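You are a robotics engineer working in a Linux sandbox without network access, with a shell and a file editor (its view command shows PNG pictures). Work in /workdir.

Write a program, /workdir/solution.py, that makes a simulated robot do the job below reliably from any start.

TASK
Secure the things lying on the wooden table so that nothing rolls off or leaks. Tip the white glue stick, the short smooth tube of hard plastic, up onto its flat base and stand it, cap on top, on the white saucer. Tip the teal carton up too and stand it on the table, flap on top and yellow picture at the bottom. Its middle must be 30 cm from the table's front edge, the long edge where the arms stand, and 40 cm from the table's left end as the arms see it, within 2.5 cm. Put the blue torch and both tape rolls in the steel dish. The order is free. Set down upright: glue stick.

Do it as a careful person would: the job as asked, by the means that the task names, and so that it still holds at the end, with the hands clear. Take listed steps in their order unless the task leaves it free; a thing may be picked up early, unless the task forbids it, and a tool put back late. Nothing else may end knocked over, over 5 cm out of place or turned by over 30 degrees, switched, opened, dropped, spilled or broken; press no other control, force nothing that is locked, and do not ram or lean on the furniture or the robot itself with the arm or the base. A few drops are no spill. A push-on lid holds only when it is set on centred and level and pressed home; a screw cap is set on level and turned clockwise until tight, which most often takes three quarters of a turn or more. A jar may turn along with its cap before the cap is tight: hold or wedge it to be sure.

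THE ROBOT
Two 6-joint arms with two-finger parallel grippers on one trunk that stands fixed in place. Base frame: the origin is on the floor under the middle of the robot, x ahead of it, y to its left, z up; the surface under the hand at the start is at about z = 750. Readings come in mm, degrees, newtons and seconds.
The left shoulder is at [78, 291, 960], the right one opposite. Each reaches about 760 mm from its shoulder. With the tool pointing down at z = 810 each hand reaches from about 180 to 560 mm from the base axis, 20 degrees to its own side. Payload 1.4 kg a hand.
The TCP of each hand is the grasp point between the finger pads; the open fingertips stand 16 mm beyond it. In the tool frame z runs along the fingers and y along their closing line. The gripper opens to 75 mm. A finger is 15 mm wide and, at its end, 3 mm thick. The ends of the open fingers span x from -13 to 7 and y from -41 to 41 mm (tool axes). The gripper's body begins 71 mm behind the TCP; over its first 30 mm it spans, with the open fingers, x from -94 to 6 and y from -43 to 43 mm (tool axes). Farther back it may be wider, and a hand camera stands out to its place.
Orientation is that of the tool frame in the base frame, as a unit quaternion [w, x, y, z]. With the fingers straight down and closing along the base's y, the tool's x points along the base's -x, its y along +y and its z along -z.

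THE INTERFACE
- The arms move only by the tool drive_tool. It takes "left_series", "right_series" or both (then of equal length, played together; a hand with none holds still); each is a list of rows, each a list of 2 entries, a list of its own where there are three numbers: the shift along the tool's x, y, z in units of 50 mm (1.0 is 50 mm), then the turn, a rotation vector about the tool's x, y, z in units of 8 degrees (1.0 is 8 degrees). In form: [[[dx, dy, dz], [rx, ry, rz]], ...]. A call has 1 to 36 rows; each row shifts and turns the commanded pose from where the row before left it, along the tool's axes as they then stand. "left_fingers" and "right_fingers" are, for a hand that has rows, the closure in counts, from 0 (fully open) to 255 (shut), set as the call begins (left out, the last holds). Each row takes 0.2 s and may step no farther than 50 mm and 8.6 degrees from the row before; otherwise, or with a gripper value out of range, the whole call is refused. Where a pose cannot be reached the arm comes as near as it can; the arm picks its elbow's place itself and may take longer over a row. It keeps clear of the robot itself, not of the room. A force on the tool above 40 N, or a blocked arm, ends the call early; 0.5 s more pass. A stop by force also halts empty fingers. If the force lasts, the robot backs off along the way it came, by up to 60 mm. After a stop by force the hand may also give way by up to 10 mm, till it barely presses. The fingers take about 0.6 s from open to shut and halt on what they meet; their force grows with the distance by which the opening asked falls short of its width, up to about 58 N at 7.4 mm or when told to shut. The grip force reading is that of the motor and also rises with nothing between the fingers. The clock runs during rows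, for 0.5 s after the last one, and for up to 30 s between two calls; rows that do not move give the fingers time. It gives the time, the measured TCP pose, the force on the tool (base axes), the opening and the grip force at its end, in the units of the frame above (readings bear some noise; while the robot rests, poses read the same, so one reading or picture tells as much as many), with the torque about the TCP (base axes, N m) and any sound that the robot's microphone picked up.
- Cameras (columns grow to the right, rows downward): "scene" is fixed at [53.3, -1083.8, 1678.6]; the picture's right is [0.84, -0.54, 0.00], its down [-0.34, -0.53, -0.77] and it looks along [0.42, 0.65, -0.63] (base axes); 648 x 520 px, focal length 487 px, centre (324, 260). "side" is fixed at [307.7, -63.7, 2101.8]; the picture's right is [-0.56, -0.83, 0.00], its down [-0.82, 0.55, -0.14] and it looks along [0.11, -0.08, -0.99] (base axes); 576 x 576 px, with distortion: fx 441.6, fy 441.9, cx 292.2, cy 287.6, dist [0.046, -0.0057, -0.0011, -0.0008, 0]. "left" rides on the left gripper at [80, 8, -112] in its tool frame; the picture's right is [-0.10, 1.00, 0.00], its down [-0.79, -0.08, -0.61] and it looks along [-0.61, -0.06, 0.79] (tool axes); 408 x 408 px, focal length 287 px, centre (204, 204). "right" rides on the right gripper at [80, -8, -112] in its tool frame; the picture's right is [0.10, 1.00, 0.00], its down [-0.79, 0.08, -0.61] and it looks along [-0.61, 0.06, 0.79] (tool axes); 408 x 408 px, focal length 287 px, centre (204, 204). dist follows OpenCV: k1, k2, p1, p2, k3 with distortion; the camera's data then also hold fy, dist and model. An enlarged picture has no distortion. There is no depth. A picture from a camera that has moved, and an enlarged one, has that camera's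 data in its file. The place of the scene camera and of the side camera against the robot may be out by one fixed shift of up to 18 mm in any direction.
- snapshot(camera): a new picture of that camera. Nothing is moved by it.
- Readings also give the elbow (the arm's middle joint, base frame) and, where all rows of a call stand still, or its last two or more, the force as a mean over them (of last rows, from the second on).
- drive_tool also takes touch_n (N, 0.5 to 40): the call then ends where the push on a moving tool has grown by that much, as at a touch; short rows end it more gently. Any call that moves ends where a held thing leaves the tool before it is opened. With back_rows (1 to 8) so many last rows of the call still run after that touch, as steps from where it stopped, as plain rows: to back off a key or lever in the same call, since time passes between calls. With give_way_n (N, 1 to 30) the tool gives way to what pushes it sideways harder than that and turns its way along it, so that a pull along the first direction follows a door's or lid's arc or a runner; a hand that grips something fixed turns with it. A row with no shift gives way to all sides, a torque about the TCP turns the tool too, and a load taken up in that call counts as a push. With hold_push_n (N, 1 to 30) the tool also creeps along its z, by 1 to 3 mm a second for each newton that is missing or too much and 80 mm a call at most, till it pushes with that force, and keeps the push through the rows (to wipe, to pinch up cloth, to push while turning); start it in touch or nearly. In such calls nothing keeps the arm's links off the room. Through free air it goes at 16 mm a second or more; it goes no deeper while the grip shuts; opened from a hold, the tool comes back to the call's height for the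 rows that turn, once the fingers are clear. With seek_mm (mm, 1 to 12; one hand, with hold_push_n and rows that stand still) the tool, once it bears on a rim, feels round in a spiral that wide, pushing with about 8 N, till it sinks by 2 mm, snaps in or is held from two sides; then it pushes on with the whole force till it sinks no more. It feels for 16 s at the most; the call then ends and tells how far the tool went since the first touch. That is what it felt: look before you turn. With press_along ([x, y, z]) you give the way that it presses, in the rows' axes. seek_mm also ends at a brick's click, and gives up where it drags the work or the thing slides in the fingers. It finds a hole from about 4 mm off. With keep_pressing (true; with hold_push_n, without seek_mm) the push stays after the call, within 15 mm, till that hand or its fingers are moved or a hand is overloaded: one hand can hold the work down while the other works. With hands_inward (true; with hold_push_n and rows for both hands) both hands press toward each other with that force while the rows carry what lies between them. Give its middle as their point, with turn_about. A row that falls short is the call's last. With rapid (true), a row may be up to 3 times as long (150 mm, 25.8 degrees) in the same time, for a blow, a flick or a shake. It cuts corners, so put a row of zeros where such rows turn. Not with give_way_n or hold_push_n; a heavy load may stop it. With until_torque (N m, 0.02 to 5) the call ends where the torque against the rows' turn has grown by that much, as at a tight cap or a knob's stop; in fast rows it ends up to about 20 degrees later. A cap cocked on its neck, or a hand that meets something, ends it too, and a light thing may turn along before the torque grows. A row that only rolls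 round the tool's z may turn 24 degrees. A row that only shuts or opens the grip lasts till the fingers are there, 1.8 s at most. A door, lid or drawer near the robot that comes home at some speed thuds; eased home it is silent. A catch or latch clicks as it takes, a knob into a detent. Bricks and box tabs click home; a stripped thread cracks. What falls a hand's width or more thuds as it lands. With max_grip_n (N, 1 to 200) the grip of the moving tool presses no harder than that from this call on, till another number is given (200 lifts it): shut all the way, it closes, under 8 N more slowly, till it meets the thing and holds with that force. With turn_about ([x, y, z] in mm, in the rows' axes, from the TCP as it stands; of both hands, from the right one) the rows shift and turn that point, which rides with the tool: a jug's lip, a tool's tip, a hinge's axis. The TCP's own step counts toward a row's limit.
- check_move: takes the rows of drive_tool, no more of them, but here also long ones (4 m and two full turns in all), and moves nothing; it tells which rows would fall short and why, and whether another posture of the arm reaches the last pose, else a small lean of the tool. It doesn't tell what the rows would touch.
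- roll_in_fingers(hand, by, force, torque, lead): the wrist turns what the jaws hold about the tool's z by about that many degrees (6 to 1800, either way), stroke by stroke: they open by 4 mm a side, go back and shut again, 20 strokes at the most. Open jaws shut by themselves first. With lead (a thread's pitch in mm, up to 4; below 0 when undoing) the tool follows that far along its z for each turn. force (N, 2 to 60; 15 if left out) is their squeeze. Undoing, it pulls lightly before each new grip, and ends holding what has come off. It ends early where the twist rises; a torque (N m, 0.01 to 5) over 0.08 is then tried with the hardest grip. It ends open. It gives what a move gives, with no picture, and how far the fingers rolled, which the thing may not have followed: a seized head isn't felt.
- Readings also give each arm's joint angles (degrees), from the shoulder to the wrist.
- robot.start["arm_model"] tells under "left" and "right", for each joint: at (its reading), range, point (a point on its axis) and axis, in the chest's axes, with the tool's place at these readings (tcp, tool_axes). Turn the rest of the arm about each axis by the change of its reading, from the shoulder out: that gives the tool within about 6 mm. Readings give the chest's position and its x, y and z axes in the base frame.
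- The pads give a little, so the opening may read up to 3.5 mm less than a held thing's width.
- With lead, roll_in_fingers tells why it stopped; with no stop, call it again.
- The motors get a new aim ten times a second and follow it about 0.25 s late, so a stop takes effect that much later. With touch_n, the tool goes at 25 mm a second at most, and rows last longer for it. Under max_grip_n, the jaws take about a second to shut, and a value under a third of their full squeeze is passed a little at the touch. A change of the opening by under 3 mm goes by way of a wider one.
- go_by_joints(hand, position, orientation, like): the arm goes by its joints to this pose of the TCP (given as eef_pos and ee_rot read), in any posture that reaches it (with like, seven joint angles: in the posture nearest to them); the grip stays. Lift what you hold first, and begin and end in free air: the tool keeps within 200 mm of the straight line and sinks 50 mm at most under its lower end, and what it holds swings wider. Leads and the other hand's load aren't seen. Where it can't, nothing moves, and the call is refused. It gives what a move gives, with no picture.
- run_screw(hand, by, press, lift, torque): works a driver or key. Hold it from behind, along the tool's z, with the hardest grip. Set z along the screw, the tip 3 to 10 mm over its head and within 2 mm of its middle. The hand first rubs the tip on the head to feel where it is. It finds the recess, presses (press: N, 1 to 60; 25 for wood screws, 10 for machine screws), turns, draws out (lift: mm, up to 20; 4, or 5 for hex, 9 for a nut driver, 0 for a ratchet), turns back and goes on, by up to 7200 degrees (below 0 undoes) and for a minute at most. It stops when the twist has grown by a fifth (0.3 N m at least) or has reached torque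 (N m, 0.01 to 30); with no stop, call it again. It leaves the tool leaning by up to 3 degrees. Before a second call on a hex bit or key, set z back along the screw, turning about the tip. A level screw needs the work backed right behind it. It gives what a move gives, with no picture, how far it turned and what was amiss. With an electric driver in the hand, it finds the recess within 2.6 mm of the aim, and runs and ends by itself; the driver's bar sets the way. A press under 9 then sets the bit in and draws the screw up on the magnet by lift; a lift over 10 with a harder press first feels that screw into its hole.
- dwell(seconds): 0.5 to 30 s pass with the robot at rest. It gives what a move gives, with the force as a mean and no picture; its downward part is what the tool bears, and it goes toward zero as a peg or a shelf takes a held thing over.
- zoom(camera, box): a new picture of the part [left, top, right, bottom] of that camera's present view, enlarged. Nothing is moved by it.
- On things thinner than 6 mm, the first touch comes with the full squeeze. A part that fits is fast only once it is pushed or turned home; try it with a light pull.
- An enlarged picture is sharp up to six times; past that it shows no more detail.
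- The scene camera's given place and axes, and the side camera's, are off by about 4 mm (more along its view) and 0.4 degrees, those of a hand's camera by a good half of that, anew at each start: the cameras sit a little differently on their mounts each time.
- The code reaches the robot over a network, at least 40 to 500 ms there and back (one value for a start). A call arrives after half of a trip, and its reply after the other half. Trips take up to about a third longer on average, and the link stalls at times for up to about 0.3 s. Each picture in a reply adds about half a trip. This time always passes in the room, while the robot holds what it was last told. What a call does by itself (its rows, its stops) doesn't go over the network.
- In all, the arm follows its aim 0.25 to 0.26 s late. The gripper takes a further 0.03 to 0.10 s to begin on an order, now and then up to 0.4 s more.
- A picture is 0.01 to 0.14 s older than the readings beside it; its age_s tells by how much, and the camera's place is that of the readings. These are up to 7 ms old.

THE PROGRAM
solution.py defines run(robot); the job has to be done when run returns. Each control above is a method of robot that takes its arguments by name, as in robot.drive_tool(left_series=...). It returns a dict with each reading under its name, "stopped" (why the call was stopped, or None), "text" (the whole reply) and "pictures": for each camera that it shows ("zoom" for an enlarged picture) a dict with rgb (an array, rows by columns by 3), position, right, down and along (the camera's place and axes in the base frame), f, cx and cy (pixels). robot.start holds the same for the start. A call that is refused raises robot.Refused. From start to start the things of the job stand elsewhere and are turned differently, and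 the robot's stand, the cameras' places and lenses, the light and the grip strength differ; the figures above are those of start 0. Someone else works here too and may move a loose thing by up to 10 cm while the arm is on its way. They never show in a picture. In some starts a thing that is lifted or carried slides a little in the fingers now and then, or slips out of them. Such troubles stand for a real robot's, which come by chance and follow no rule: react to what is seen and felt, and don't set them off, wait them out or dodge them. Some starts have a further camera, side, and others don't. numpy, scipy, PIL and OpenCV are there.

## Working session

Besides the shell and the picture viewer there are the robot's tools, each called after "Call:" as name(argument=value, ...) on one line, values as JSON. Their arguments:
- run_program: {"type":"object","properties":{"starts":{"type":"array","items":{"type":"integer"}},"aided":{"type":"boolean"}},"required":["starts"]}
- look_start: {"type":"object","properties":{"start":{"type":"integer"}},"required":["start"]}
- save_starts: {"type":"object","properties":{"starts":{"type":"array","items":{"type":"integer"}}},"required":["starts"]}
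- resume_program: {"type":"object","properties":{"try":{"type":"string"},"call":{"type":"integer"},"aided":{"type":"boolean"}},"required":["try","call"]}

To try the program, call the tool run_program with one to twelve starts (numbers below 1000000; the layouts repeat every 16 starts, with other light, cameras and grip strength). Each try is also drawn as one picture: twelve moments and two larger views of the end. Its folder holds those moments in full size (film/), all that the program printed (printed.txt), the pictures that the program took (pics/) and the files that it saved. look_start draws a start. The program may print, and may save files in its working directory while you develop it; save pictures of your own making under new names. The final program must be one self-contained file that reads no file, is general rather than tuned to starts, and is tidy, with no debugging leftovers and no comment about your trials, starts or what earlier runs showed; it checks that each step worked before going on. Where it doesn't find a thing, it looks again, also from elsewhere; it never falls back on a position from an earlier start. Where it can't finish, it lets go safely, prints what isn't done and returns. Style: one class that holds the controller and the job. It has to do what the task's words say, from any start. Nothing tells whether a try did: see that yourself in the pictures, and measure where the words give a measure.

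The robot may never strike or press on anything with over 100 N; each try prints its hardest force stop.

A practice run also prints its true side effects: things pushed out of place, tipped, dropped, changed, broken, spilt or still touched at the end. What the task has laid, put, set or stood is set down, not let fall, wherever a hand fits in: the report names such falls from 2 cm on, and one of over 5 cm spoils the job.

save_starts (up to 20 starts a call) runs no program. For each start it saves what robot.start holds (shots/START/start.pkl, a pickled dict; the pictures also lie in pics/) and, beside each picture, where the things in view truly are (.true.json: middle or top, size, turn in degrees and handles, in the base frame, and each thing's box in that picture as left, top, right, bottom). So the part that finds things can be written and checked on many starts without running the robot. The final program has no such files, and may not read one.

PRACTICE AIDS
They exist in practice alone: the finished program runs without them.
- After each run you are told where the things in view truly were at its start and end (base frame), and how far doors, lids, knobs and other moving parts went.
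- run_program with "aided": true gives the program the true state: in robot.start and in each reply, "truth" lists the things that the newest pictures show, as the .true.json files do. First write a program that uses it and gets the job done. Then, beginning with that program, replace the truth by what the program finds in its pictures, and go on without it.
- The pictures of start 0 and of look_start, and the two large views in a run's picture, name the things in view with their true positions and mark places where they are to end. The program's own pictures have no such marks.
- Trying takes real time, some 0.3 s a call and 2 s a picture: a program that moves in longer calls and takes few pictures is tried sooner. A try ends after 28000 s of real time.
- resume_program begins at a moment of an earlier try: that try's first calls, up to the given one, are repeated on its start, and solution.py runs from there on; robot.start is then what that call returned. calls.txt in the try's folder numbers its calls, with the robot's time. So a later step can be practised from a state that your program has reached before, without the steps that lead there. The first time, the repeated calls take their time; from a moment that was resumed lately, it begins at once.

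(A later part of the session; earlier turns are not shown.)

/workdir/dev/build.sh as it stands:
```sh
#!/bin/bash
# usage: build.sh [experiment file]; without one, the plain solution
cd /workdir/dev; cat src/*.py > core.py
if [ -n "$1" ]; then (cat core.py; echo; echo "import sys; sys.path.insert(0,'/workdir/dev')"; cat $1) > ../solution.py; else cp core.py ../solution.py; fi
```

```bash
cd /workdir/dev; ./build.sh; cat src/30_pictures.py src/50_things.py
```

```text
    # ---------------------------------------------------------------- pictures

    def picture(self, camera, box=None):
        """An enlarged picture of a camera, with the camera's corrected pose."""
        height, width = self.robot.start["pictures"][camera]["rgb"].shape[:2]
        box = np.clip([0, 0, width, height] if box is None else box, 0, [width, height] * 2)
        data = self.ask(self.robot.zoom, camera=camera, box=[int(edge) for edge in box])["pictures"]["zoom"]
        shot = self.view(camera, data)
        shot.rgb = data["rgb"].astype(np.float32)
        return shot

    def view(self, camera, data=None):
        """A camera's lens and present pose, without a picture."""
        data = self.robot.start["pictures"][camera] if data is None else data
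        shot = SimpleNamespace(camera=camera, size=np.array(data["rgb"].shape[1::-1]), f=data["f"],
                               middle=np.array([data["cx"], data["cy"]]) - 0.5)
        if camera in SIDES:
            shot.joints = self.joints(camera)
        else:
            shot.stated = self.camera_pose(data["position"], data["right"], data["along"])
        self.place_camera(shot)
        return shot

    def place_camera(self, shot):
        if shot.camera in SIDES:
            shot.pose = self.tool_at(shot.camera, shot.joints) @ self.mount(shot.camera)
        else:
            shot.pose = self.nudge(shot.stated, self.camera_error * (shot.camera == "scene"))

    @staticmethod
    def project(shot, points):
        local = (points - shot.pose[:3, 3]) @ shot.pose[:3, :3]
        return shot.middle + shot.f * local[..., :2] / np.maximum(local[..., 2:], 1e-3)

    @staticmethod
    def hit(camera, rays, height=TABLE):
        """Where rays, given in a camera's axes, meet a level plane."""
        rays = rays @ np.swapaxes(camera[..., :3, :3], -1, -2)
        origin = camera[..., None, :3, 3]
        return origin + rays * (height - origin[..., 2:]) / rays[..., 2:]

    @staticmethod
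    def sample(image, at):
        """The image's values at (column, row) places; zero outside it."""
        flat = np.asarray(at, np.float32).reshape(-1, at.shape[-2], 2)
        return cv2.remap(image, flat, None, cv2.INTER_LINEAR).reshape(at.shape[:-1] + image.shape[2:])

    @staticmethod
    def from_above(shot, image, corner, shape, pitch=1.0, height=TABLE):
        """An image of the shot redrawn on a level plane, with rows along x and columns along y."""
        lens = np.array([[shot.f, 0, shot.middle[0]], [0, shot.f, shot.middle[1]], [0, 0, 1]])
        warp = lens @ shot.pose[:3, :3].T @ np.c_[pitch * Y, pitch * X, np.r_[corner, height] - shot.pose[:3, 3]]
        out = cv2.warpPerspective(image, warp, shape[::-1], flags=cv2.INTER_LINEAR | cv2.WARP_INVERSE_MAP)
        out[warp[2, 0] * np.arange(shape[1]) + warp[2, 1] * np.arange(shape[0])[:, None] + warp[2, 2] <= 0] = 0
        return out

    @staticmethod
    def blur(image, mask, sigma):
        """A blur that takes in the masked pixels only."""
        return cv2.GaussianBlur(image * mask, (0, 0), sigma) / (cv2.GaussianBlur(mask, (0, 0), sigma) + 1e-6)

    @staticmethod
    def is_wood(rgb):
        red, green, blue = cv2.split(cv2.GaussianBlur(rgb, (0, 0), 1))
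        return (blue < 0.76 * green) & (red > 0.82 * green) & (red < 1.45 * green) & (green > 10)

    def survey(self, camera="scene"):
        """Enlarged pictures of the working part of the table, joined into one of even brightness."""
        whole = self.view(camera)
        grid = np.stack(np.meshgrid(np.linspace(170, 730, 15), np.linspace(-480, 450, 24), [TABLE]), -1).reshape(-1, 3)
        spots = self.project(whole, grid)
        low, high = np.clip([spots.min(0), spots.max(0)], 0, whole.size).astype(int)
        scale = np.clip(1.25 * np.linalg.norm(whole.pose[:3, 3] - [450, 0, TABLE]) / whole.f, 2, 4)
        tile = (whole.size / scale).astype(int)
        counts = np.maximum(np.ceil((high - low - 8) / (tile - 8)), 1).astype(int)
        joined = SimpleNamespace(**vars(whole))
        joined.f, joined.middle = whole.f * scale, (whole.middle - low) * scale
        joined.size = ((high - low) * scale).astype(int)
        total, weight = np.zeros((*joined.size[::-1], 3), np.float32), np.zeros(joined.size[::-1], np.float32)
        for top in np.linspace(low[1], max(high[1] - tile[1], 0), counts[1]):
            for left in np.linspace(low[0], max(high[0] - tile[0], 0), counts[0]):
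                if not np.all((spots > [left, top]) & (spots < tile + [left, top]), axis=1).any():
                    continue
                shot = self.picture(camera, [left, top, left + tile[0], top + tile[1]])
                ratio = joined.f / shot.f
                warp = np.c_[ratio * np.eye(2), joined.middle - ratio * shot.middle]
                fade = np.minimum.outer(*[np.minimum(np.arange(n), np.arange(n)[::-1]) for n in shot.size[::-1]])
                fade = cv2.warpAffine(np.clip(fade - 1, 0, 20).astype(np.float32), warp, tuple(joined.size))
                rgb = cv2.warpAffine(shot.rgb, warp, tuple(joined.size), flags=cv2.INTER_CUBIC)
                shared = (fade > 0) & (weight > 0)
                if shared.sum() > 200:
                    rgb *= (total[shared] / weight[shared, None]).sum() / rgb[shared].sum()
                total += rgb * fade[..., None]
                weight += fade
        joined.rgb = np.maximum(total, 0) / np.maximum(weight, 1e-6)[..., None]
        return joined


    # ---------------------------------------------------------------- finding things

    @staticmethod
    def ring(power, count=32):
        """Points round a section of half widths 1."""
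        angles = np.linspace(0, 2 * np.pi, count, endpoint=False)
        points = np.c_[np.cos(angles), np.sin(angles)]
        return points / (abs(points) ** power).sum(1, keepdims=True) ** (1 / power)

    def model(self, name):
        """A thing that is not yet found, with the corners of its shape and points and normals on its skin."""
        thing = self.Thing(name, **SHAPES[name])
        rings, section = np.array(thing.rings, float), self.ring(thing.power)
        thing.length, thing.half = np.ptp(rings[:, 0]), rings[:, 1:].max(0)
        thing.corners = np.vstack([np.c_[section * ring[1:], np.full(32, ring[0])] for ring in rings])
        section = section[::2]
        outward = np.sign(section) * abs(section) ** (thing.power - 1)
        outward = np.c_[outward / np.linalg.norm(outward, axis=1, keepdims=True), np.zeros(16)]
        skin = [(section * [np.interp(z, rings[:, 0], half) for half in rings.T[1:]], z, outward)
                for z in np.linspace(rings[0, 0], rings[-1, 0], int(thing.length / 11) + 3)]
        skin += [(section * ring[1:] * share, ring[0] + share * way / 5, np.tile(way * Z, (16, 1)))
                 for ring, way in ((rings[0], -1), (rings[-1], 1)) for share in (0.4, 0.86)]
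        thing.skin = np.vstack([np.c_[across, np.full(16, z)] for across, z, _ in skin])
        thing.normals = np.vstack([normals for _, _, normals in skin])
        thing.rests = [self.pose(height * Z, tilt * Y) @ self.pose(turn=spin * Z) for spin, tilt, height in thing.rests]
        return thing

    def silhouette(self, shot, points):
        mask = np.zeros(shot.rgb.shape[:2], np.uint8)
        spots = np.clip(self.project(shot, points[(points - shot.pose[:3, 3]) @ shot.pose[:3, 2] > 10]), -5000, 5000)
        return cv2.fillConvexPoly(mask, cv2.convexHull(np.int32(spots)), 1) if len(spots) else mask

    def colours(self, shot):
        """Masks of the picture's colours, judged against the wood so that the light doesn't matter."""
        if not hasattr(shot, "masks"):
            wood = shot.rgb[self.is_wood(shot.rgb)]
            if len(wood) > 3000 or shot.camera not in self.wood:
                self.wood[shot.camera] = np.median(wood, 0) if len(wood) else np.array([67, 64, 36])
            rgb = (cv2.GaussianBlur(shot.rgb, (0, 0), 0.7) + 0.5) / self.wood[shot.camera]
            light = rgb[..., 1]
            reddish, bluish = np.log(rgb[..., 0] / light), np.log(rgb[..., 2] / light)
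            warmth = reddish + 0.22 * bluish
            seen = cv2.erode(np.uint8(shot.rgb.any(-1)), np.ones((3, 3))) > 0
            for part in getattr(shot, "hidden", ()):
                seen[cv2.dilate(self.silhouette(shot, part), np.ones((11, 11))) > 0] = False
            pink, blue = (warmth > 0.19) & (bluish > 0.05), (warmth < -0.16) & (bluish > 0.55 - 0.3 * reddish)
            teal = (warmth < -0.11) & (bluish > 0.14) & ~blue
            grey = (bluish > 0.35) & ~(pink | blue | teal)
            masks = dict(pink=pink, blue=blue, teal=teal, grey=grey, pale=grey & (light > 0.55),
                         dark=(bluish > 0.26) & (light < 0.75) & ~(pink | blue), cool=(reddish < -0.1) & ~grey,
                         unwood=grey | pink | blue | teal, unteal=~teal, seen=seen)
            shot.masks = {name: np.uint8(mask & seen) for name, mask in masks.items()}
            shot.light = np.float32(np.log(light))
        return shot.masks

    def canvas(self, shot, thing, pose=None):
        """Layers of a picture: the thing's colours, the brightness, where it can show, and its telling colour."""
        masks = self.colours(shot)
        telling, seen = masks[thing.colours[0]], masks["seen"].copy()
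        fill = np.max([masks[name] for name in thing.colours], 0)
        if pose is not None:
            for other in self.things:
                if other is thing or other.pose is None or other.hollow:
                    continue
                near, far = (np.linalg.norm((place - shot.pose)[:2, 3]) for place in (other.pose, pose))
                if other.held or near < far - 15:
                    seen[self.silhouette(shot, self.carry(other.pose, other.corners)) > 0] = 0
            if not thing.hollow and self.inside(self.dish, pose[:3, 3], 8):
                # The steel mirrors all but the telling colour, and the dish's wall hides the rest.
                fill = telling = cv2.morphologyEx(telling, cv2.MORPH_CLOSE, np.ones((9, 9)))
                seen *= self.silhouette(shot, self.carry(self.dish.pose, self.dish.corners * [0.92, 0.9, 1]))
        return np.dstack([fill, shot.light, seen, telling])

    def outline(self, shot, thing, pose, count):
        """Points on the thing's outline as the camera sees it, and the outward direction at each."""
        corners = self.carry(pose, thing.corners)
        spots = self.project(shot, corners)
        order = cv2.convexHull(np.float32(spots), returnPoints=False)[:, 0]
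        order = np.r_[order, order[0]]
        run = np.r_[0, np.cumsum(np.linalg.norm(np.diff(spots[order], axis=0), axis=1))]
        marks = (np.arange(count) + 0.5) / count * run[-1]
        index = np.searchsorted(run, marks) - 1
        first, edge = corners[order[index]], np.diff(corners[order], axis=0)[index]
        points = first + edge * ((marks - run[index]) / np.diff(run)[index])[:, None]
        outward = np.cross(edge, points - shot.pose[:3, 3])
        outward *= np.sign((outward * (points - corners.mean(0))).sum(1, keepdims=True))
        return points, outward / np.linalg.norm(outward, axis=1, keepdims=True)

    def matches(self, shot, canvas, thing, pose, shifts, gap, count=48):
        """How well outline and colour bands match the picture, from 0 to 1, for the pose under each shift."""
        def under(image, points):
            return self.sample(image, self.project(shot, shifts[:, None] + points))

        points, outward = self.outline(shot, thing, pose, count)
        depth = gap * np.resize([1, 0.4], count)[:, None] * outward
        inner, outer = under(canvas, points - depth), under(canvas, points + depth)
        filled = np.maximum(inner[..., 0], (points - pose[:3, 3]) @ pose[:3, 2] < thing.yellow)
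        edge = np.max([1 - outer[..., 0], inner[..., 3] - outer[..., 3],
                       0.5 * np.minimum(1, abs(inner[..., 1] - outer[..., 1]) / 0.3)], 0)
        match = (filled * edge * outer[..., 2]).sum(1) / np.maximum(outer[..., 2].sum(1), 0.45 * count)
        toward = (shot.pose[:3, 3] - pose[:3, 3]) @ pose[:3, :3]
        for low, high, colour, share in thing.bands:
            band = (thing.skin[:, 2] > low) & (thing.skin[:, 2] < high)
            facing = thing.normals[band] @ toward / np.linalg.norm(toward)
            if facing.max() < 0.04:
                continue
            points = self.carry(pose, thing.skin[band][facing >= 0.7 * facing.max()])
            seen = under(canvas, points)[..., 2]
            found = (under(shot.masks[colour], points) * seen).sum(1)
            match *= 0.4 + 0.6 * np.minimum(1, (found + 1) / (share * seen.sum(1) + 1))
        return match

    def refine(self, shots, thing, pose, propped=False):
        """The best match in the pictures near a resting pose; a propped thing's height and tilt are sought too."""
        def fit(pose, shifts, gap):
            return np.mean([self.matches(*view, thing, pose, shifts, gap, 96) for view in views], 0)

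        views, steps = [(shot, self.canvas(shot, thing, pose)) for shot in shots], range(-3, 4)
        grid = np.array(list(product(steps, steps, steps if propped else [0])))
        reach = np.linalg.norm(thing.corners @ pose[:2, :3].T, axis=1).max()
        turns = list(product([0] if thing.power == 2 and abs(pose[2, 2]) > 0.95 else steps, steps if propped else [0]))
        for step in (8, 5) * propped + (3, 1.5, 0.7):
            trials = turns @ np.array([Z, np.cross(Z, pose[:3, 2])]) * np.degrees(step / reach)
            found = np.array([fit(self.nudge(pose, np.r_[0, 0, 0, turn]), grid * step, 1 + 1.2 * step)
                              for turn in trials])
            weights = np.exp((found - found.max()) / 0.012)
            pose = self.nudge(pose, np.r_[weights.sum(0) @ grid * step, weights.sum(1) @ trials] / weights.sum())
        return pose, fit(pose, np.zeros((1, 3)), 3.5)[0]

    def seam(self, shot, pose):
        """How clearly the seam of the glue stick's cap shows on the side of z; below zero if on the other."""
        toward = (shot.pose[:3, 3] - pose[:3, 3]) @ pose[:3, :3]
        around = np.arctan2(toward[1], toward[0]) + np.radians(np.arange(-40, 41, 10))
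        along = np.arange(-24, 24.1, 0.25)
        points = 10 * np.c_[np.cos(around), np.sin(around), 0 * around][:, None] + along[:, None] * Z
        light = self.sample(np.log(shot.rgb.sum(-1) + 1), self.project(shot, self.carry(pose, points)))
        # The seam runs all round, unlike the print.
        dip = np.percentile(np.minimum(np.roll(light, 8, 1), np.roll(light, -8, 1)) - light, 25, axis=0)
        ahead, behind = (dip[abs(along - seam) < 4.5].max(initial=0) for seam in (14.8, -14.8))
        return ahead - behind

    def is_rolled(self, shot):
        """Whether the torch has rolled so that its switch, yellow like the wood, is no longer on top."""
        top = self.project(shot, self.carry(self.torch.pose, SWITCH_TOP))
        return self.sample(self.colours(shot)["unwood"], top).mean() > 0.55

    def share_seen(self, shot, thing, pose):
        """How much of the thing's outline would show in the picture."""
        outline = self.outline(shot, thing, pose, 48)[0]
        return self.sample(self.canvas(shot, thing, pose), self.project(shot, outline))[:, 2].mean()

    def drift(self, thing, pose):
        """How far the thing's farthest corner would have to go to this pose."""
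        return np.linalg.norm(self.carry(pose, thing.corners) - self.carry(thing.pose, thing.corners), axis=1).max()

    def inside(self, vessel, points, margin=0.0):
        """Which points are over the dish or saucer, at least a margin in from its rim."""
        if vessel.pose is None:
            return np.zeros(points.shape[:-1], bool)
        local = (points - vessel.pose[:3, 3]) @ vessel.pose[:3, :2]
        return (abs(local / (vessel.half - margin)) ** vessel.power).sum(-1) < 1

    def on_saucer(self, thing, pose):
        return thing is self.stick and pose is not None and self.inside(self.saucer, pose[:3, 3])

    def floor(self, points):
        """The height of what a thing would rest on there."""
        return TABLE + sum(vessel.hollow[-1][2] * self.inside(vessel, points, 8) for vessel in (self.dish, self.saucer))

    def on_table(self, points):
        """How far points are in from the table's front edge and left end, whichever is less."""
        return (((points - self.corner[:3, 3]) @ self.corner[:3, :2]) * [1, -1]).min(-1)

    @staticmethod
    def map_places(pitch):
        """A grid of points on the mapped part of the table."""
        rows, columns = np.indices((int(MAP[2] / pitch), int(MAP[3] / pitch)))
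        return np.stack([MAP[0] + pitch * rows, MAP[1] + pitch * columns, np.full(rows.shape, TABLE)], -1)

    def search(self, shot, thing, allowed):
        """The best match of a thing that rests anywhere in the picture where it is allowed: pose and match."""
        canvas, size = self.canvas(shot, thing), max(thing.length, 2 * thing.half.max())
        pitch = np.clip(thing.half.min() / 2.5, 4, 9)
        places = self.map_places(pitch)
        shape = places.shape[:2]
        places[..., 2] = TABLE if thing.hollow else self.floor(places)
        free = (self.on_table(places) > -10) & allowed(places)
        best = (None, 0.0)
        for rest in thing.rests:
            middle = TABLE + self.carry(rest, thing.corners)[:, 2].mean()
            filled, _, _, telling = cv2.split(self.from_above(shot, canvas, MAP[:2], shape, pitch, middle))
            wide, narrow = int(size / 2 / pitch) | 1, int(2 * thing.half.min() / pitch) | 1
            seeds = places[free & (cv2.blur(telling, (wide, wide)) > 0.1) & (cv2.blur(filled, (narrow, narrow)) > 0.35)]
            cells = np.floor(seeds[:, :2] / (0.2 * np.linalg.norm(shot.pose[:3, 3] - seeds[:1]) + 30)) @ [1000, 1]
            upright = abs(rest[2, 2]) > 0.9
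            span = 1 if upright and thing.power == 2 else 360 if len(thing.bands) > 1 and not upright else 180
            found, tried = [], []
            for cell in np.unique(cells):
                group = seeds[cells == cell]
                for heading in np.arange(0, span, np.degrees(2.6 * pitch / size)):
                    pose = self.pose(group.mean(0), heading * Z) @ rest
                    fits = self.matches(shot, canvas, thing, pose, group - group.mean(0), 1.4 * pitch, 40)
                    found.append((fits.max(), self.pose(group[fits.argmax()], heading * Z) @ rest))
            for fit, pose in sorted(found, key=lambda item: -item[0]):
                if len(tried) < 4 and fit > 0.15 and all(abs(pose - other)[:3, 3].max() > 15
                                                         or abs(pose - other)[:3, :3].max() > 0.5 for other in tried):
                    tried.append(pose)
                    best = max(best, self.confirm(shot, thing, pose, new=True), key=lambda item: item[1])
        return best

    def confirm(self, shot, thing, pose, new=False):
        """Refine a resting thing's pose; a new find has to show well, and a new glue stick the seam of its cap."""
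        pose, match = self.refine([shot], thing, pose)
        if new:
            match *= min(self.share_seen(shot, thing, pose) / 0.8, 1)
        if thing is not self.stick:
            return pose, match
        seam = self.seam(shot, pose)
        if seam < (0 if new else -0.05):
            pose = pose @ self.pose(turn=180 * X)
        return pose, match * (min(0.4 + abs(seam) / 0.05, 1) if new else 1)

    def contrasts(self, views, pose, shifts, count=48):
        """How much of the glue stick's outline runs along steps in brightness in the views, under each shift."""
        steps = shown = 0
        for shot, canvas in views:
            points, outward = self.outline(shot, self.stick, pose, count)
            onward = np.cross(outward, points - shot.pose[:3, 3])
            onward /= np.linalg.norm(onward, axis=1, keepdims=True)
            inner, outer, behind, ahead = (self.sample(canvas, self.project(shot, shifts[:, None] + points + 2.5 * way))
                                           for way in (-outward, outward, -onward, onward))
            across, along = abs(inner - outer)[..., 1], abs(behind - ahead)[..., 1]
            seen = inner[..., 2] * outer[..., 2]
            steps = steps + (seen * inner[..., 0] * (across - along) / (across + along + 0.02)).sum(1)
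            shown = shown + seen.sum(1)
        return 2 * steps / np.maximum(shown, 1.6 * count)

    def search_saucer(self, shots):
        """The glue stick's best match, standing or lying on the saucer; white on white is told by its edges."""
        stick, middle = self.stick, self.saucer.pose[:3, 3]
        shifts = np.array([(x, y, 0) for x, y in product(range(-57, 58, 3), repeat=2) if np.hypot(x, y) < 58])
        radii, _, rises = np.array(self.saucer.hollow[::-1]).T
        trials = [(self.pose(middle + rises[0] * Z) @ stick.rests[1], shifts[np.linalg.norm(shifts, axis=1) < 26])]
        for heading in range(0, 180, 6):
            poses = self.pose(middle, heading * Z) @ self.pose(turn=np.arange(74, 107, 4)[:, None] * Y)
            axes = self.carry(poses, np.outer(np.linspace(-40, 40, 11), Z)) - middle
            under = np.interp(np.linalg.norm((shifts[:, None, None] + axes)[..., :2], axis=-1), radii, rises, right=0)
            rise = (under - axes[..., 2]).max(-1) + stick.half[0]
            # In each place it lies at the tilt that brings its middle lowest.
            trials += [(pose, (shifts + rise[:, [k]] * Z)[rise.argmin(1) == k]) for k, pose in enumerate(poses)]
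        views = [(shot, self.canvas(shot, stick, trials[0][0])) for shot in shots]
        best = (trials[0][0], 0.0)
        for pose, shifts in (trial for trial in trials if len(trial[1])):
            fits = self.contrasts(views, pose, shifts)
            best = max(best, (self.pose(shifts[fits.argmax()]) @ pose, fits.max()), key=lambda item: item[1])
        pose, match = best
        seam, lying = sum(self.seam(shot, pose) for shot in shots), pose[2, 2] < 0.9
        if seam < (0 if lying else -0.1):
            pose = pose @ self.pose(turn=180 * X)
        # The saucer's own ring looks much like a lying tube, but has no seam.
        return pose, match * (min(0.6 + abs(seam) / 0.1, 1) if lying else 1)

    def find_corner(self, shot):
        """The table top's front left corner, as a pose with x along the left end and y along the front edge."""
        masks = self.colours(shot)
        wood = self.from_above(shot, masks["seen"] - masks["unwood"], MAP[:2], MAP[2:]) > 0.5
        wood = cv2.morphologyEx(np.uint8(wood), cv2.MORPH_OPEN, np.ones((9, 9)))
        labels, sizes = cv2.connectedComponentsWithStats(wood)[1:3]
        top = labels == 1 + sizes[1:, cv2.CC_STAT_AREA].argmax()
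        seen = self.from_above(shot, masks["seen"], MAP[:2], MAP[2:]) > 0.5
        edges = []
        for axis, cells in enumerate((np.c_[top.argmax(0), np.arange(MAP[3])][top.any(0)],
                                      np.c_[np.arange(MAP[2]), MAP[3] - 1 - top[:, ::-1].argmax(1)][top.any(1)])):
            outward = np.array([(-1, 0), (0, 1)][axis])
            cells = cells[seen[tuple(np.clip(cells + 6 * outward, 0, np.array(MAP[2:]) - 1).T)]]
            if len(cells) < 100:
                raise self.Trouble("the table's edges aren't seen")
            points, eye = cells + MAP[:2] - 2 * outward, shot.pose[:3, 3]
            if (eye[:2] - np.median(points, 0)) @ outward > 0:
                # From this side the outline is the lower edge of the board.
                points = points + (points - eye[:2]) * TABLE_THICKNESS / (eye[2] - TABLE)
            edges.append(points)
        front, left = edges
        line = least_squares(lambda line: front[:, 0] - line[0] - line[1] * front[:, 1],
                             [np.median(front[:, 0]), 0], loss="cauchy").x
        frame = self.pose([line[0], 0, TABLE], -np.degrees(np.arctan(line[1])) * Z)
        self.corner = frame @ self.pose(np.median((left - frame[:2, 3]) @ frame[:2, 1]) * Y)

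    def map_clutter(self, shot, lost):
        """How high everything else on the table can be at most, from what it hides of the wood."""
        other = self.colours(shot)["unwood"].copy()
        for thing in self.things:
            if thing.pose is not None and thing not in lost:
                corners = self.carry(thing.pose, thing.corners)
                other[cv2.dilate(self.silhouette(shot, np.r_[corners, corners * [1, 1, 0] + TABLE * Z] if thing.hollow
                                                 else corners), np.ones((15, 15))) > 0] = 0
        places = self.map_places(2)
        shape = places.shape[:2]
        solid = np.uint8((self.on_table(places) > 6) & (self.from_above(shot, other, MAP[:2], shape, 2, TABLE) > 0.5))
        solid = cv2.morphologyEx(solid, cv2.MORPH_OPEN, np.ones((4, 4))) > 0
        self.clutter = np.zeros(shape, np.float32)
        for height in TABLE + np.arange(8, 160, 8):
            self.clutter[solid] = height
            solid &= self.from_above(shot, other, MAP[:2], shape, 2, height) > 0.5
```

```bash
cd /workdir/dev; cat src/60_plan.py
```

```text
    # ---------------------------------------------------------------- planning

    @staticmethod
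    def finger_points(opening, way):
        """Points on the edges of one finger."""
        return np.array([(x, way * (opening / 2 + y), z)
                         for z, back, thickness in FINGER for x in (back, 7) for y in (0, thickness)])

    def hand_points(self, opening):
        """Points on the fingers, their slides, the gripper's body and the camera, in the tool frame."""
        slides = product((-90, -64, -16), np.outer([-1, 1], [opening / 2, opening / 2 + 28]).ravel(), [-58])
        body = product((-94, -69, -44, -19, 6), (-43, -22, 0, 22, 43), [-69])
        neck = [(-76, 0, -120), (-44, -32, -120), (-44, 32, -120), (20, 0, -113), (50, 0, -113)]
        camera = product((77, 99), (-19, 19), (-109, -131))
        return np.vstack([*(self.finger_points(opening, way) for way in (-1, 1)), *slides, *body, *neck, *camera])

    def heights(self, without=None):
        """The height of everything on the table, widened by each of the gaps."""
        top = cv2.resize(self.clutter, MAP[:1:-1], interpolation=cv2.INTER_NEAREST)
        for thing in self.things:
            if thing.pose is None or thing is without:
                continue
            # Between each two rings, a round back is built up in three steps.
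            rings = self.carry(thing.pose, thing.corners).reshape(-1, 32, 3)
            rings = rings[:, rings[0, :, 2].argsort()]
            slabs = [(pair[:, low:].reshape(-1, 3), pair[:, high, 2].max())
                     for pair in np.stack([rings[:-1], rings[1:]], 1) for low, high in ((0, 22), (22, 26), (26, 31))]
            if thing is self.torch:
                switch = self.carry(thing.pose, SWITCH)
                slabs.append((switch, switch[:, 2].max()))
            slabs.sort(key=lambda slab: slab[1])
            if thing.hollow:
                rings = np.vstack([np.linspace(*pair, 9) for pair in zip(thing.hollow, thing.hollow[1:])])
                section = np.c_[self.ring(thing.power), np.zeros(32)]
                slabs = [(self.carry(thing.pose, section * ring), TABLE + ring[2]) for ring in rings]
            layer = np.zeros_like(top)
            for points, height in slabs:
                cv2.fillConvexPoly(layer, cv2.convexHull(np.int32(np.round(points[:, 1::-1] - MAP[1::-1]))), height)
            top = np.maximum(top, layer)
        layers = []
        for step in np.diff(GAPS, prepend=0):
            top = cv2.dilate(top, cv2.getStructuringElement(cv2.MORPH_ELLIPSE, (2 * step + 1,) * 2))
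            layers.append(top)
        return cv2.merge(layers)

    def gaps(self, heights, points):
        """How far points are from the things on the table, as far as the gaps tell it."""
        return np.minimum(np.float32(GAPS), points[..., 2:] - self.on_map(heights, points)).max(-1)

    def room(self, side, joints, points, heights, sink=0.0):
        """The least distance of these points of the hand, and of the wrist, from things, table and the robot's body."""
        def cloud(tool, links):
            wrist = links[:, 2:, None] + 42 * BALL[BALL[:, 2] <= 0]
            return np.float32(np.concatenate([self.carry(tool, points), wrist.reshape(len(joints), -1, 3)], 1))

        def off_body(at):
            shoulder = np.hypot(at[..., 0] - SHOULDER[0], at[..., 1] - SHOULDER[1] * SIDES[side]) - SHOULDER_RADIUS
            return np.minimum(np.maximum(at[..., 0] - STAND_FRONT, at[..., 2] - STAND_TOP),
                              np.maximum(shoulder, at[..., 2] - SHOULDER[2] - SHOULDER_RADIUS))

        world = cloud(self.tool_at(side, joints), self.links(side, joints))
        # The robot also keeps a margin from itself, and goes by its readings for that.
        body = np.minimum(off_body(world) - 6, off_body(cloud(*self.forward(side, joints))) - 10)
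        world[..., 2] -= sink
        # The fingertips may come close to the table, since that is how they reach round a thing.
        table = world[..., 2] - TABLE - 2
        table[:, :len(points)] += 10 * ((points[:, 2] > -30) & (abs(points[:, 0]) < 30))
        return np.min([self.gaps(heights, world), body, table], (0, 2))

    def fitness(self, side, tools, away, opening, heights, ample):
        """How well an arm can work at each pose and open its hand a given way off it: 1 is good, 0 is barely."""
        shape = tools.shape[:-2]
        stops = [self.joints_for(side, poses.reshape(-1, 4, 4)) for poses in (tools, self.pose(away) @ tools)]
        score = np.minimum((np.minimum(stops[0][1], stops[1][1]) - 2) / 7, 1.2)
        for (joints, _), points in zip(stops, map(self.hand_points, (opening, OPENING))):
            left = np.flatnonzero(score > 0)
            for part in np.array_split(left, len(left) // 4000 + 1) if len(left) else ():
                score[part] = np.minimum(score[part], self.room(side, joints[part], points, heights) / ample)
        return score.reshape(shape)

    def way_out(self, thing, poses, tools):
        """The hand comes to and leaves a low thing from above, and a tall one along the fingers."""
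        tall = np.ptp(self.carry(poses, thing.corners[::4])[..., 2], axis=-1) > 65
        return np.where(tall[..., None], -55 * tools[..., :3, 2], LIFT * Z)

    def on_switch(self, thing, grasps):
        """With which of these grasps a finger may come to bear on the switch of a torch that has rolled."""
        finger = self.carry(grasps, self.finger_points(30, 1))
        near = (np.linalg.norm(finger[..., :2], axis=-1) < 26) & (finger[..., 2] > SWITCH[:, 2].min())
        return thing.rolled & near.any(-1)

    def grasps(self, thing):
        """Ways to grip the thing as it rests, in its own frame, with the width gripped and a liking for each."""
        spin, tilt, grip = np.array(list(product(np.arange(0, 360, thing.repeat), np.arange(-180, 180, 5),
                                                 range(len(thing.grips))))).T
        local = (self.pose(np.take(thing.grips, grip)[:, None] * Z, spin[:, None] * Z)
                 @ self.pose(turn=tilt[:, None] * X) @ self.pose(turn=-90 * Z))
        tools = thing.pose @ local
        lean = np.degrees(np.arccos(np.clip(-tools[:, 2, 2], -1, 1)))
        corners = self.carry(thing.pose, thing.corners)[:, 2]
        lowest = self.carry(tools, self.finger_points(0, 1))[..., 2].min(1)
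        underside = np.maximum(corners.min(), tools[:, 2, 3] - thing.half.max())
        tools[:, 2, 3] += np.maximum(underside + thing.lowest - lowest, 0)
        local = np.linalg.inv(thing.pose) @ tools
        skin = self.carry(np.linalg.inv(local), thing.skin)
        behind = ((skin[..., 0] > -100) & (skin[..., 0] < 14) & (skin[..., 2] < -58)).any(1)
        at_camera = np.linalg.norm(skin - [88, 0, -120], axis=-1).min(1) < 32
        steepest = 80 if np.ptp(corners) > 65 else 26 if thing in self.rolls else 46
        keep = (abs(tools[:, 2, 1]) < 0.06) & (lean < steepest) & ~(behind | at_camera | self.on_switch(thing, local))
        near = abs(thing.skin[:, 2] - thing.grips[0]) < 12
        widths = np.ptp(skin[:, near, 1], axis=1)
        return local[keep], widths[keep], (-0.08 * grip - 0.15 * (lean / 40) ** 2)[keep]

    def carton_goal(self):
        return self.carry(self.corner, np.array([[CARTON_FROM_FRONT, -CARTON_FROM_LEFT, 0]]))[0]

    def resting(self, thing):
        """The thing's pose with its place and heading taken out."""
        return min(thing.rests, key=lambda rest: abs(rest[2, :3] - thing.pose[2, :3]).sum())

    def aside(self, poses):
        """How far the torch keeps off the dish's middle line in these poses, at its head and its thinner tail."""
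        slant, offset = np.moveaxis((np.linalg.inv(self.dish.pose) @ poses)[..., 1, 2:], -1, 0)
        head, tail = (abs(offset) + z * slant * np.sign(offset) for z in (35, -29))
        return np.minimum(head, tail + 3)

    def crowds(self, poses):
        """In which of these poses the torch leaves too little room for a roll that has yet to go in the dish."""
        return (self.aside(poses) < 7.5) & (not all(map(self.is_done, self.rolls)))

    def goals(self, thing, heights):
        """Poses in which the thing may end, and what each is worth."""
        headings = self.pose(turn=np.arange(0, 360, 10)[:, None] * Z)
        if thing is self.carton or thing is self.stick:
            middle = self.carton_goal() if thing is self.carton else self.saucer.pose[:3, 3] + 5 * Z
            shifts = np.r_[[[0, 0, 0]], np.c_[9 * self.ring(2, 6), np.zeros(6)]]
            poses = (self.pose(middle + shifts + thing.length / 2 * Z)[:, None] @ headings).reshape(-1, 4, 4)
            free = self.gaps(heights, self.carry(poses, thing.skin) + 12 * Z).min(1)
            return poses, np.minimum(free / 8, 1.2) - 0.03 * np.linalg.norm(poses[:, :2, 3] - middle[:2], axis=1)
        # The torch lies along one side of the dish and the rolls along the other, a finger apart.
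        if thing is self.torch:
            slots = np.array(list(product((-4, 0, 4), (-14, -12, -9, -5, 0, 5, 9, 12, 14), [0])))
            headings = self.pose(turn=np.array([-6, -3, 0, 3, 6, 174, 177, 180, 183, 186])[:, None] * Z)
        else:
            slots = np.array(list(product((-52, -42, -35, -29, -24, -18, 18, 24, 29, 35, 42, 52),
                                          (-27, -24, -21, -17, -9, 0, 9, 17, 21, 24, 27), [0])))
            headings = headings[::2]
        poses = self.dish.pose @ self.pose(slots + 4 * Z)[:, None] @ headings @ self.resting(thing)
        if thing is self.torch:
            worth = 0.4 + 0.07 * self.aside(poses) - self.crowds(poses)
        else:
            worth = 1.3 - 0.025 * abs(abs(slots[:, [0]]) - 29) - 0.015 * abs(abs(slots[:, [1]]) - 23)
        others = [other for other in self.rolls if other is not thing and self.is_done(other)]
        if others and not self.is_done(self.torch):
            lane = (others[0].pose - self.dish.pose)[:3, 3] @ self.dish.pose[:3, 1]
            worth = worth - 0.5 * ((slots[:, [1]] * lane < 0) != (thing is self.torch))
        # A thing that grazes the dish's wall or a neighbour still slides into place.
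        skin = self.carry(poses, thing.skin - 3 * thing.normals)
        skin[..., 2] -= 2.5
        rise, near = np.moveaxis(np.maximum(self.on_map(heights, skin)[..., :2] - skin[..., 2:], 0).max(2), -1, 0)
        poses[..., 2, 3] += np.maximum(rise - 12, 0)
        worth = worth - 0.035 * rise - 0.008 * near
        for failed in thing.failed_goals:
            worth -= 0.4 * (np.linalg.norm((poses - failed)[..., :2, 3], axis=-1) < 15)
        best = np.argsort(-worth.max(1))[:10]
        return poses[best].reshape(-1, 4, 4), worth[best].ravel()

    def stopovers(self, thing, heights):
        """Free poses on the table where the thing can be laid down to be gripped anew."""
        spots = np.array(list(product(range(70, 400, 30), range(-690, -60, 30), [0])))
        headings = self.pose(turn=np.arange(0, 360, 15)[:, None] * Z)
        rest = thing.rests[0] if thing.pose[2, 2] < -0.9 else self.resting(thing)
        poses = (self.corner @ self.pose(spots)[:, None] @ headings @ rest).reshape(-1, 4, 4)
        skin = self.carry(poses, thing.skin[::3])
        skin[..., 2] = TABLE
        elsewhere = np.linalg.norm((poses - thing.pose)[:, :3, 3], axis=1) > 40
        return poses[elsewhere & (self.gaps(heights, skin).min(1) >= GAPS[-1]) & (self.on_table(skin).min(1) > 45)]

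    def openings(self, width, in_dish=False):
        return min(width + (8 if in_dish else 20), OPENING)

    def vessel_for(self, thing):
        return self.saucer if thing is self.stick else self.dish if thing in (self.torch, *self.rolls) else None

    def hems_in(self, thing, goal):
        """Whether the thing would stand in the way of picking up another one."""
        return goal[2, 2] > 0.98 and thing.length > 65 and any(
            np.linalg.norm((other.pose - goal)[:2, 3]) < 150
            for other in self.undone() if other is not thing and other.pose is not None)

    def plan(self, thing):
        """The thing's next move: to its goal or, where no one grip serves well, to a stopover."""
        if thing.pose is None or (self.vessel_for(thing) or thing).pose is None:
            return None
        heights = self.heights(thing)
        grasps, widths, liking = self.grasps(thing)
        goals, worth = self.goals(thing, heights)
        if not len(grasps):
            return None

        def rate(side, poses, chosen, in_dish=False):
            tools = poses[:, None] @ grasps[chosen]
            return self.fitness(side, tools, self.way_out(thing, poses[:, None], tools),
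                                self.openings(widths.max(), in_dish) - 2 * in_dish, heights, 4 if in_dish else 8)

        def best_of(values, count):
            return np.argsort(-values)[:max(1, min(count, (values > 0).sum()))]

        everything, moves, picks, ends = np.arange(len(grasps)), [], {}, {}
        for side in SIDES:
            picks[side] = rate(side, thing.pose[None], everything, self.inside(self.dish, thing.pose[:3, 3]))[0]
            for tried, failed in thing.failed_grips:
                change = abs(thing.pose @ grasps - failed)[:, :3] / [0.2, 0.2, 0.2, 20]
                picks[side] -= 0.35 * (tried == side) * (change.max((1, 2)) < 1)
            ends[side] = np.minimum(rate(side, goals, everything, self.vessel_for(thing) is self.dish), 1.2)
            ends[side] = np.minimum(ends[side], worth[:, None]) + 0.1 * np.minimum(ends[side], worth[:, None].max())
            least = np.minimum(picks[side], ends[side])
            values = np.where(least > 0, least + liking + 0.1 * (picks[side] + worth[:, None]), -9)
            goal, grasp = np.unravel_index(values.argmax(), values.shape)
            moves.append((values.max(), side, grasp, goals[goal], True))
        if max(move[0] for move in moves) < 0.75 and thing.detours < MOST_DETOURS:
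            spots = self.stopovers(thing, heights)
            onward = np.full(len(spots), -9.0)
            for side in SIDES:
                end = ends[side].max(0)
                chosen = best_of(np.where(end > 0, end + liking, 0), 20)
                least = np.minimum(rate(side, spots, chosen), end[chosen])
                onward = np.maximum(onward, np.where(least > 0, least + liking[chosen], -9).max(1))
            spots, onward = spots[onward > -9], onward[onward > -9]
            for side in SIDES if len(spots) else ():
                chosen = best_of(np.where(picks[side] > 0, picks[side] + liking, 0), 20)
                least = np.minimum(rate(side, spots, chosen), picks[side][chosen])
                change = spots - thing.pose
                values = (np.minimum(np.where(least > 0, least + liking[chosen], -9), onward[:, None] + 0.2)
                          + (0.3 * onward - 0.0004 * np.linalg.norm(change[:, :3, 3], axis=1)
                             - 0.02 * np.linalg.norm(change[:, :3, :3], axis=(1, 2)))[:, None] - 0.6)
                spot, grasp = np.unravel_index(values.argmax(), values.shape)
                moves.append((values.max(), side, chosen[grasp], spots[spot], False))
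        value, side, grasp, goal, final = max(moves, key=lambda move: move[0])
        if value < -3:
            return None
        return SimpleNamespace(thing=thing, side=side, grasp=grasps[grasp], width=widths[grasp], heights=heights,
                               origin=thing.pose, goal=goal, final=final, value=value - self.hems_in(thing, goal))

    def is_done(self, thing):
        if thing.pose is None:
            return False
        middle, upright = thing.pose[:3, 3], thing.pose[2, 2] > 0.98
        if thing is self.carton:
            return upright and np.linalg.norm((middle - self.carton_goal())[:2]) < 18
        if thing is self.stick:
            return upright and self.inside(self.saucer, middle, 35)
        return self.inside(self.dish, middle, 14)
```

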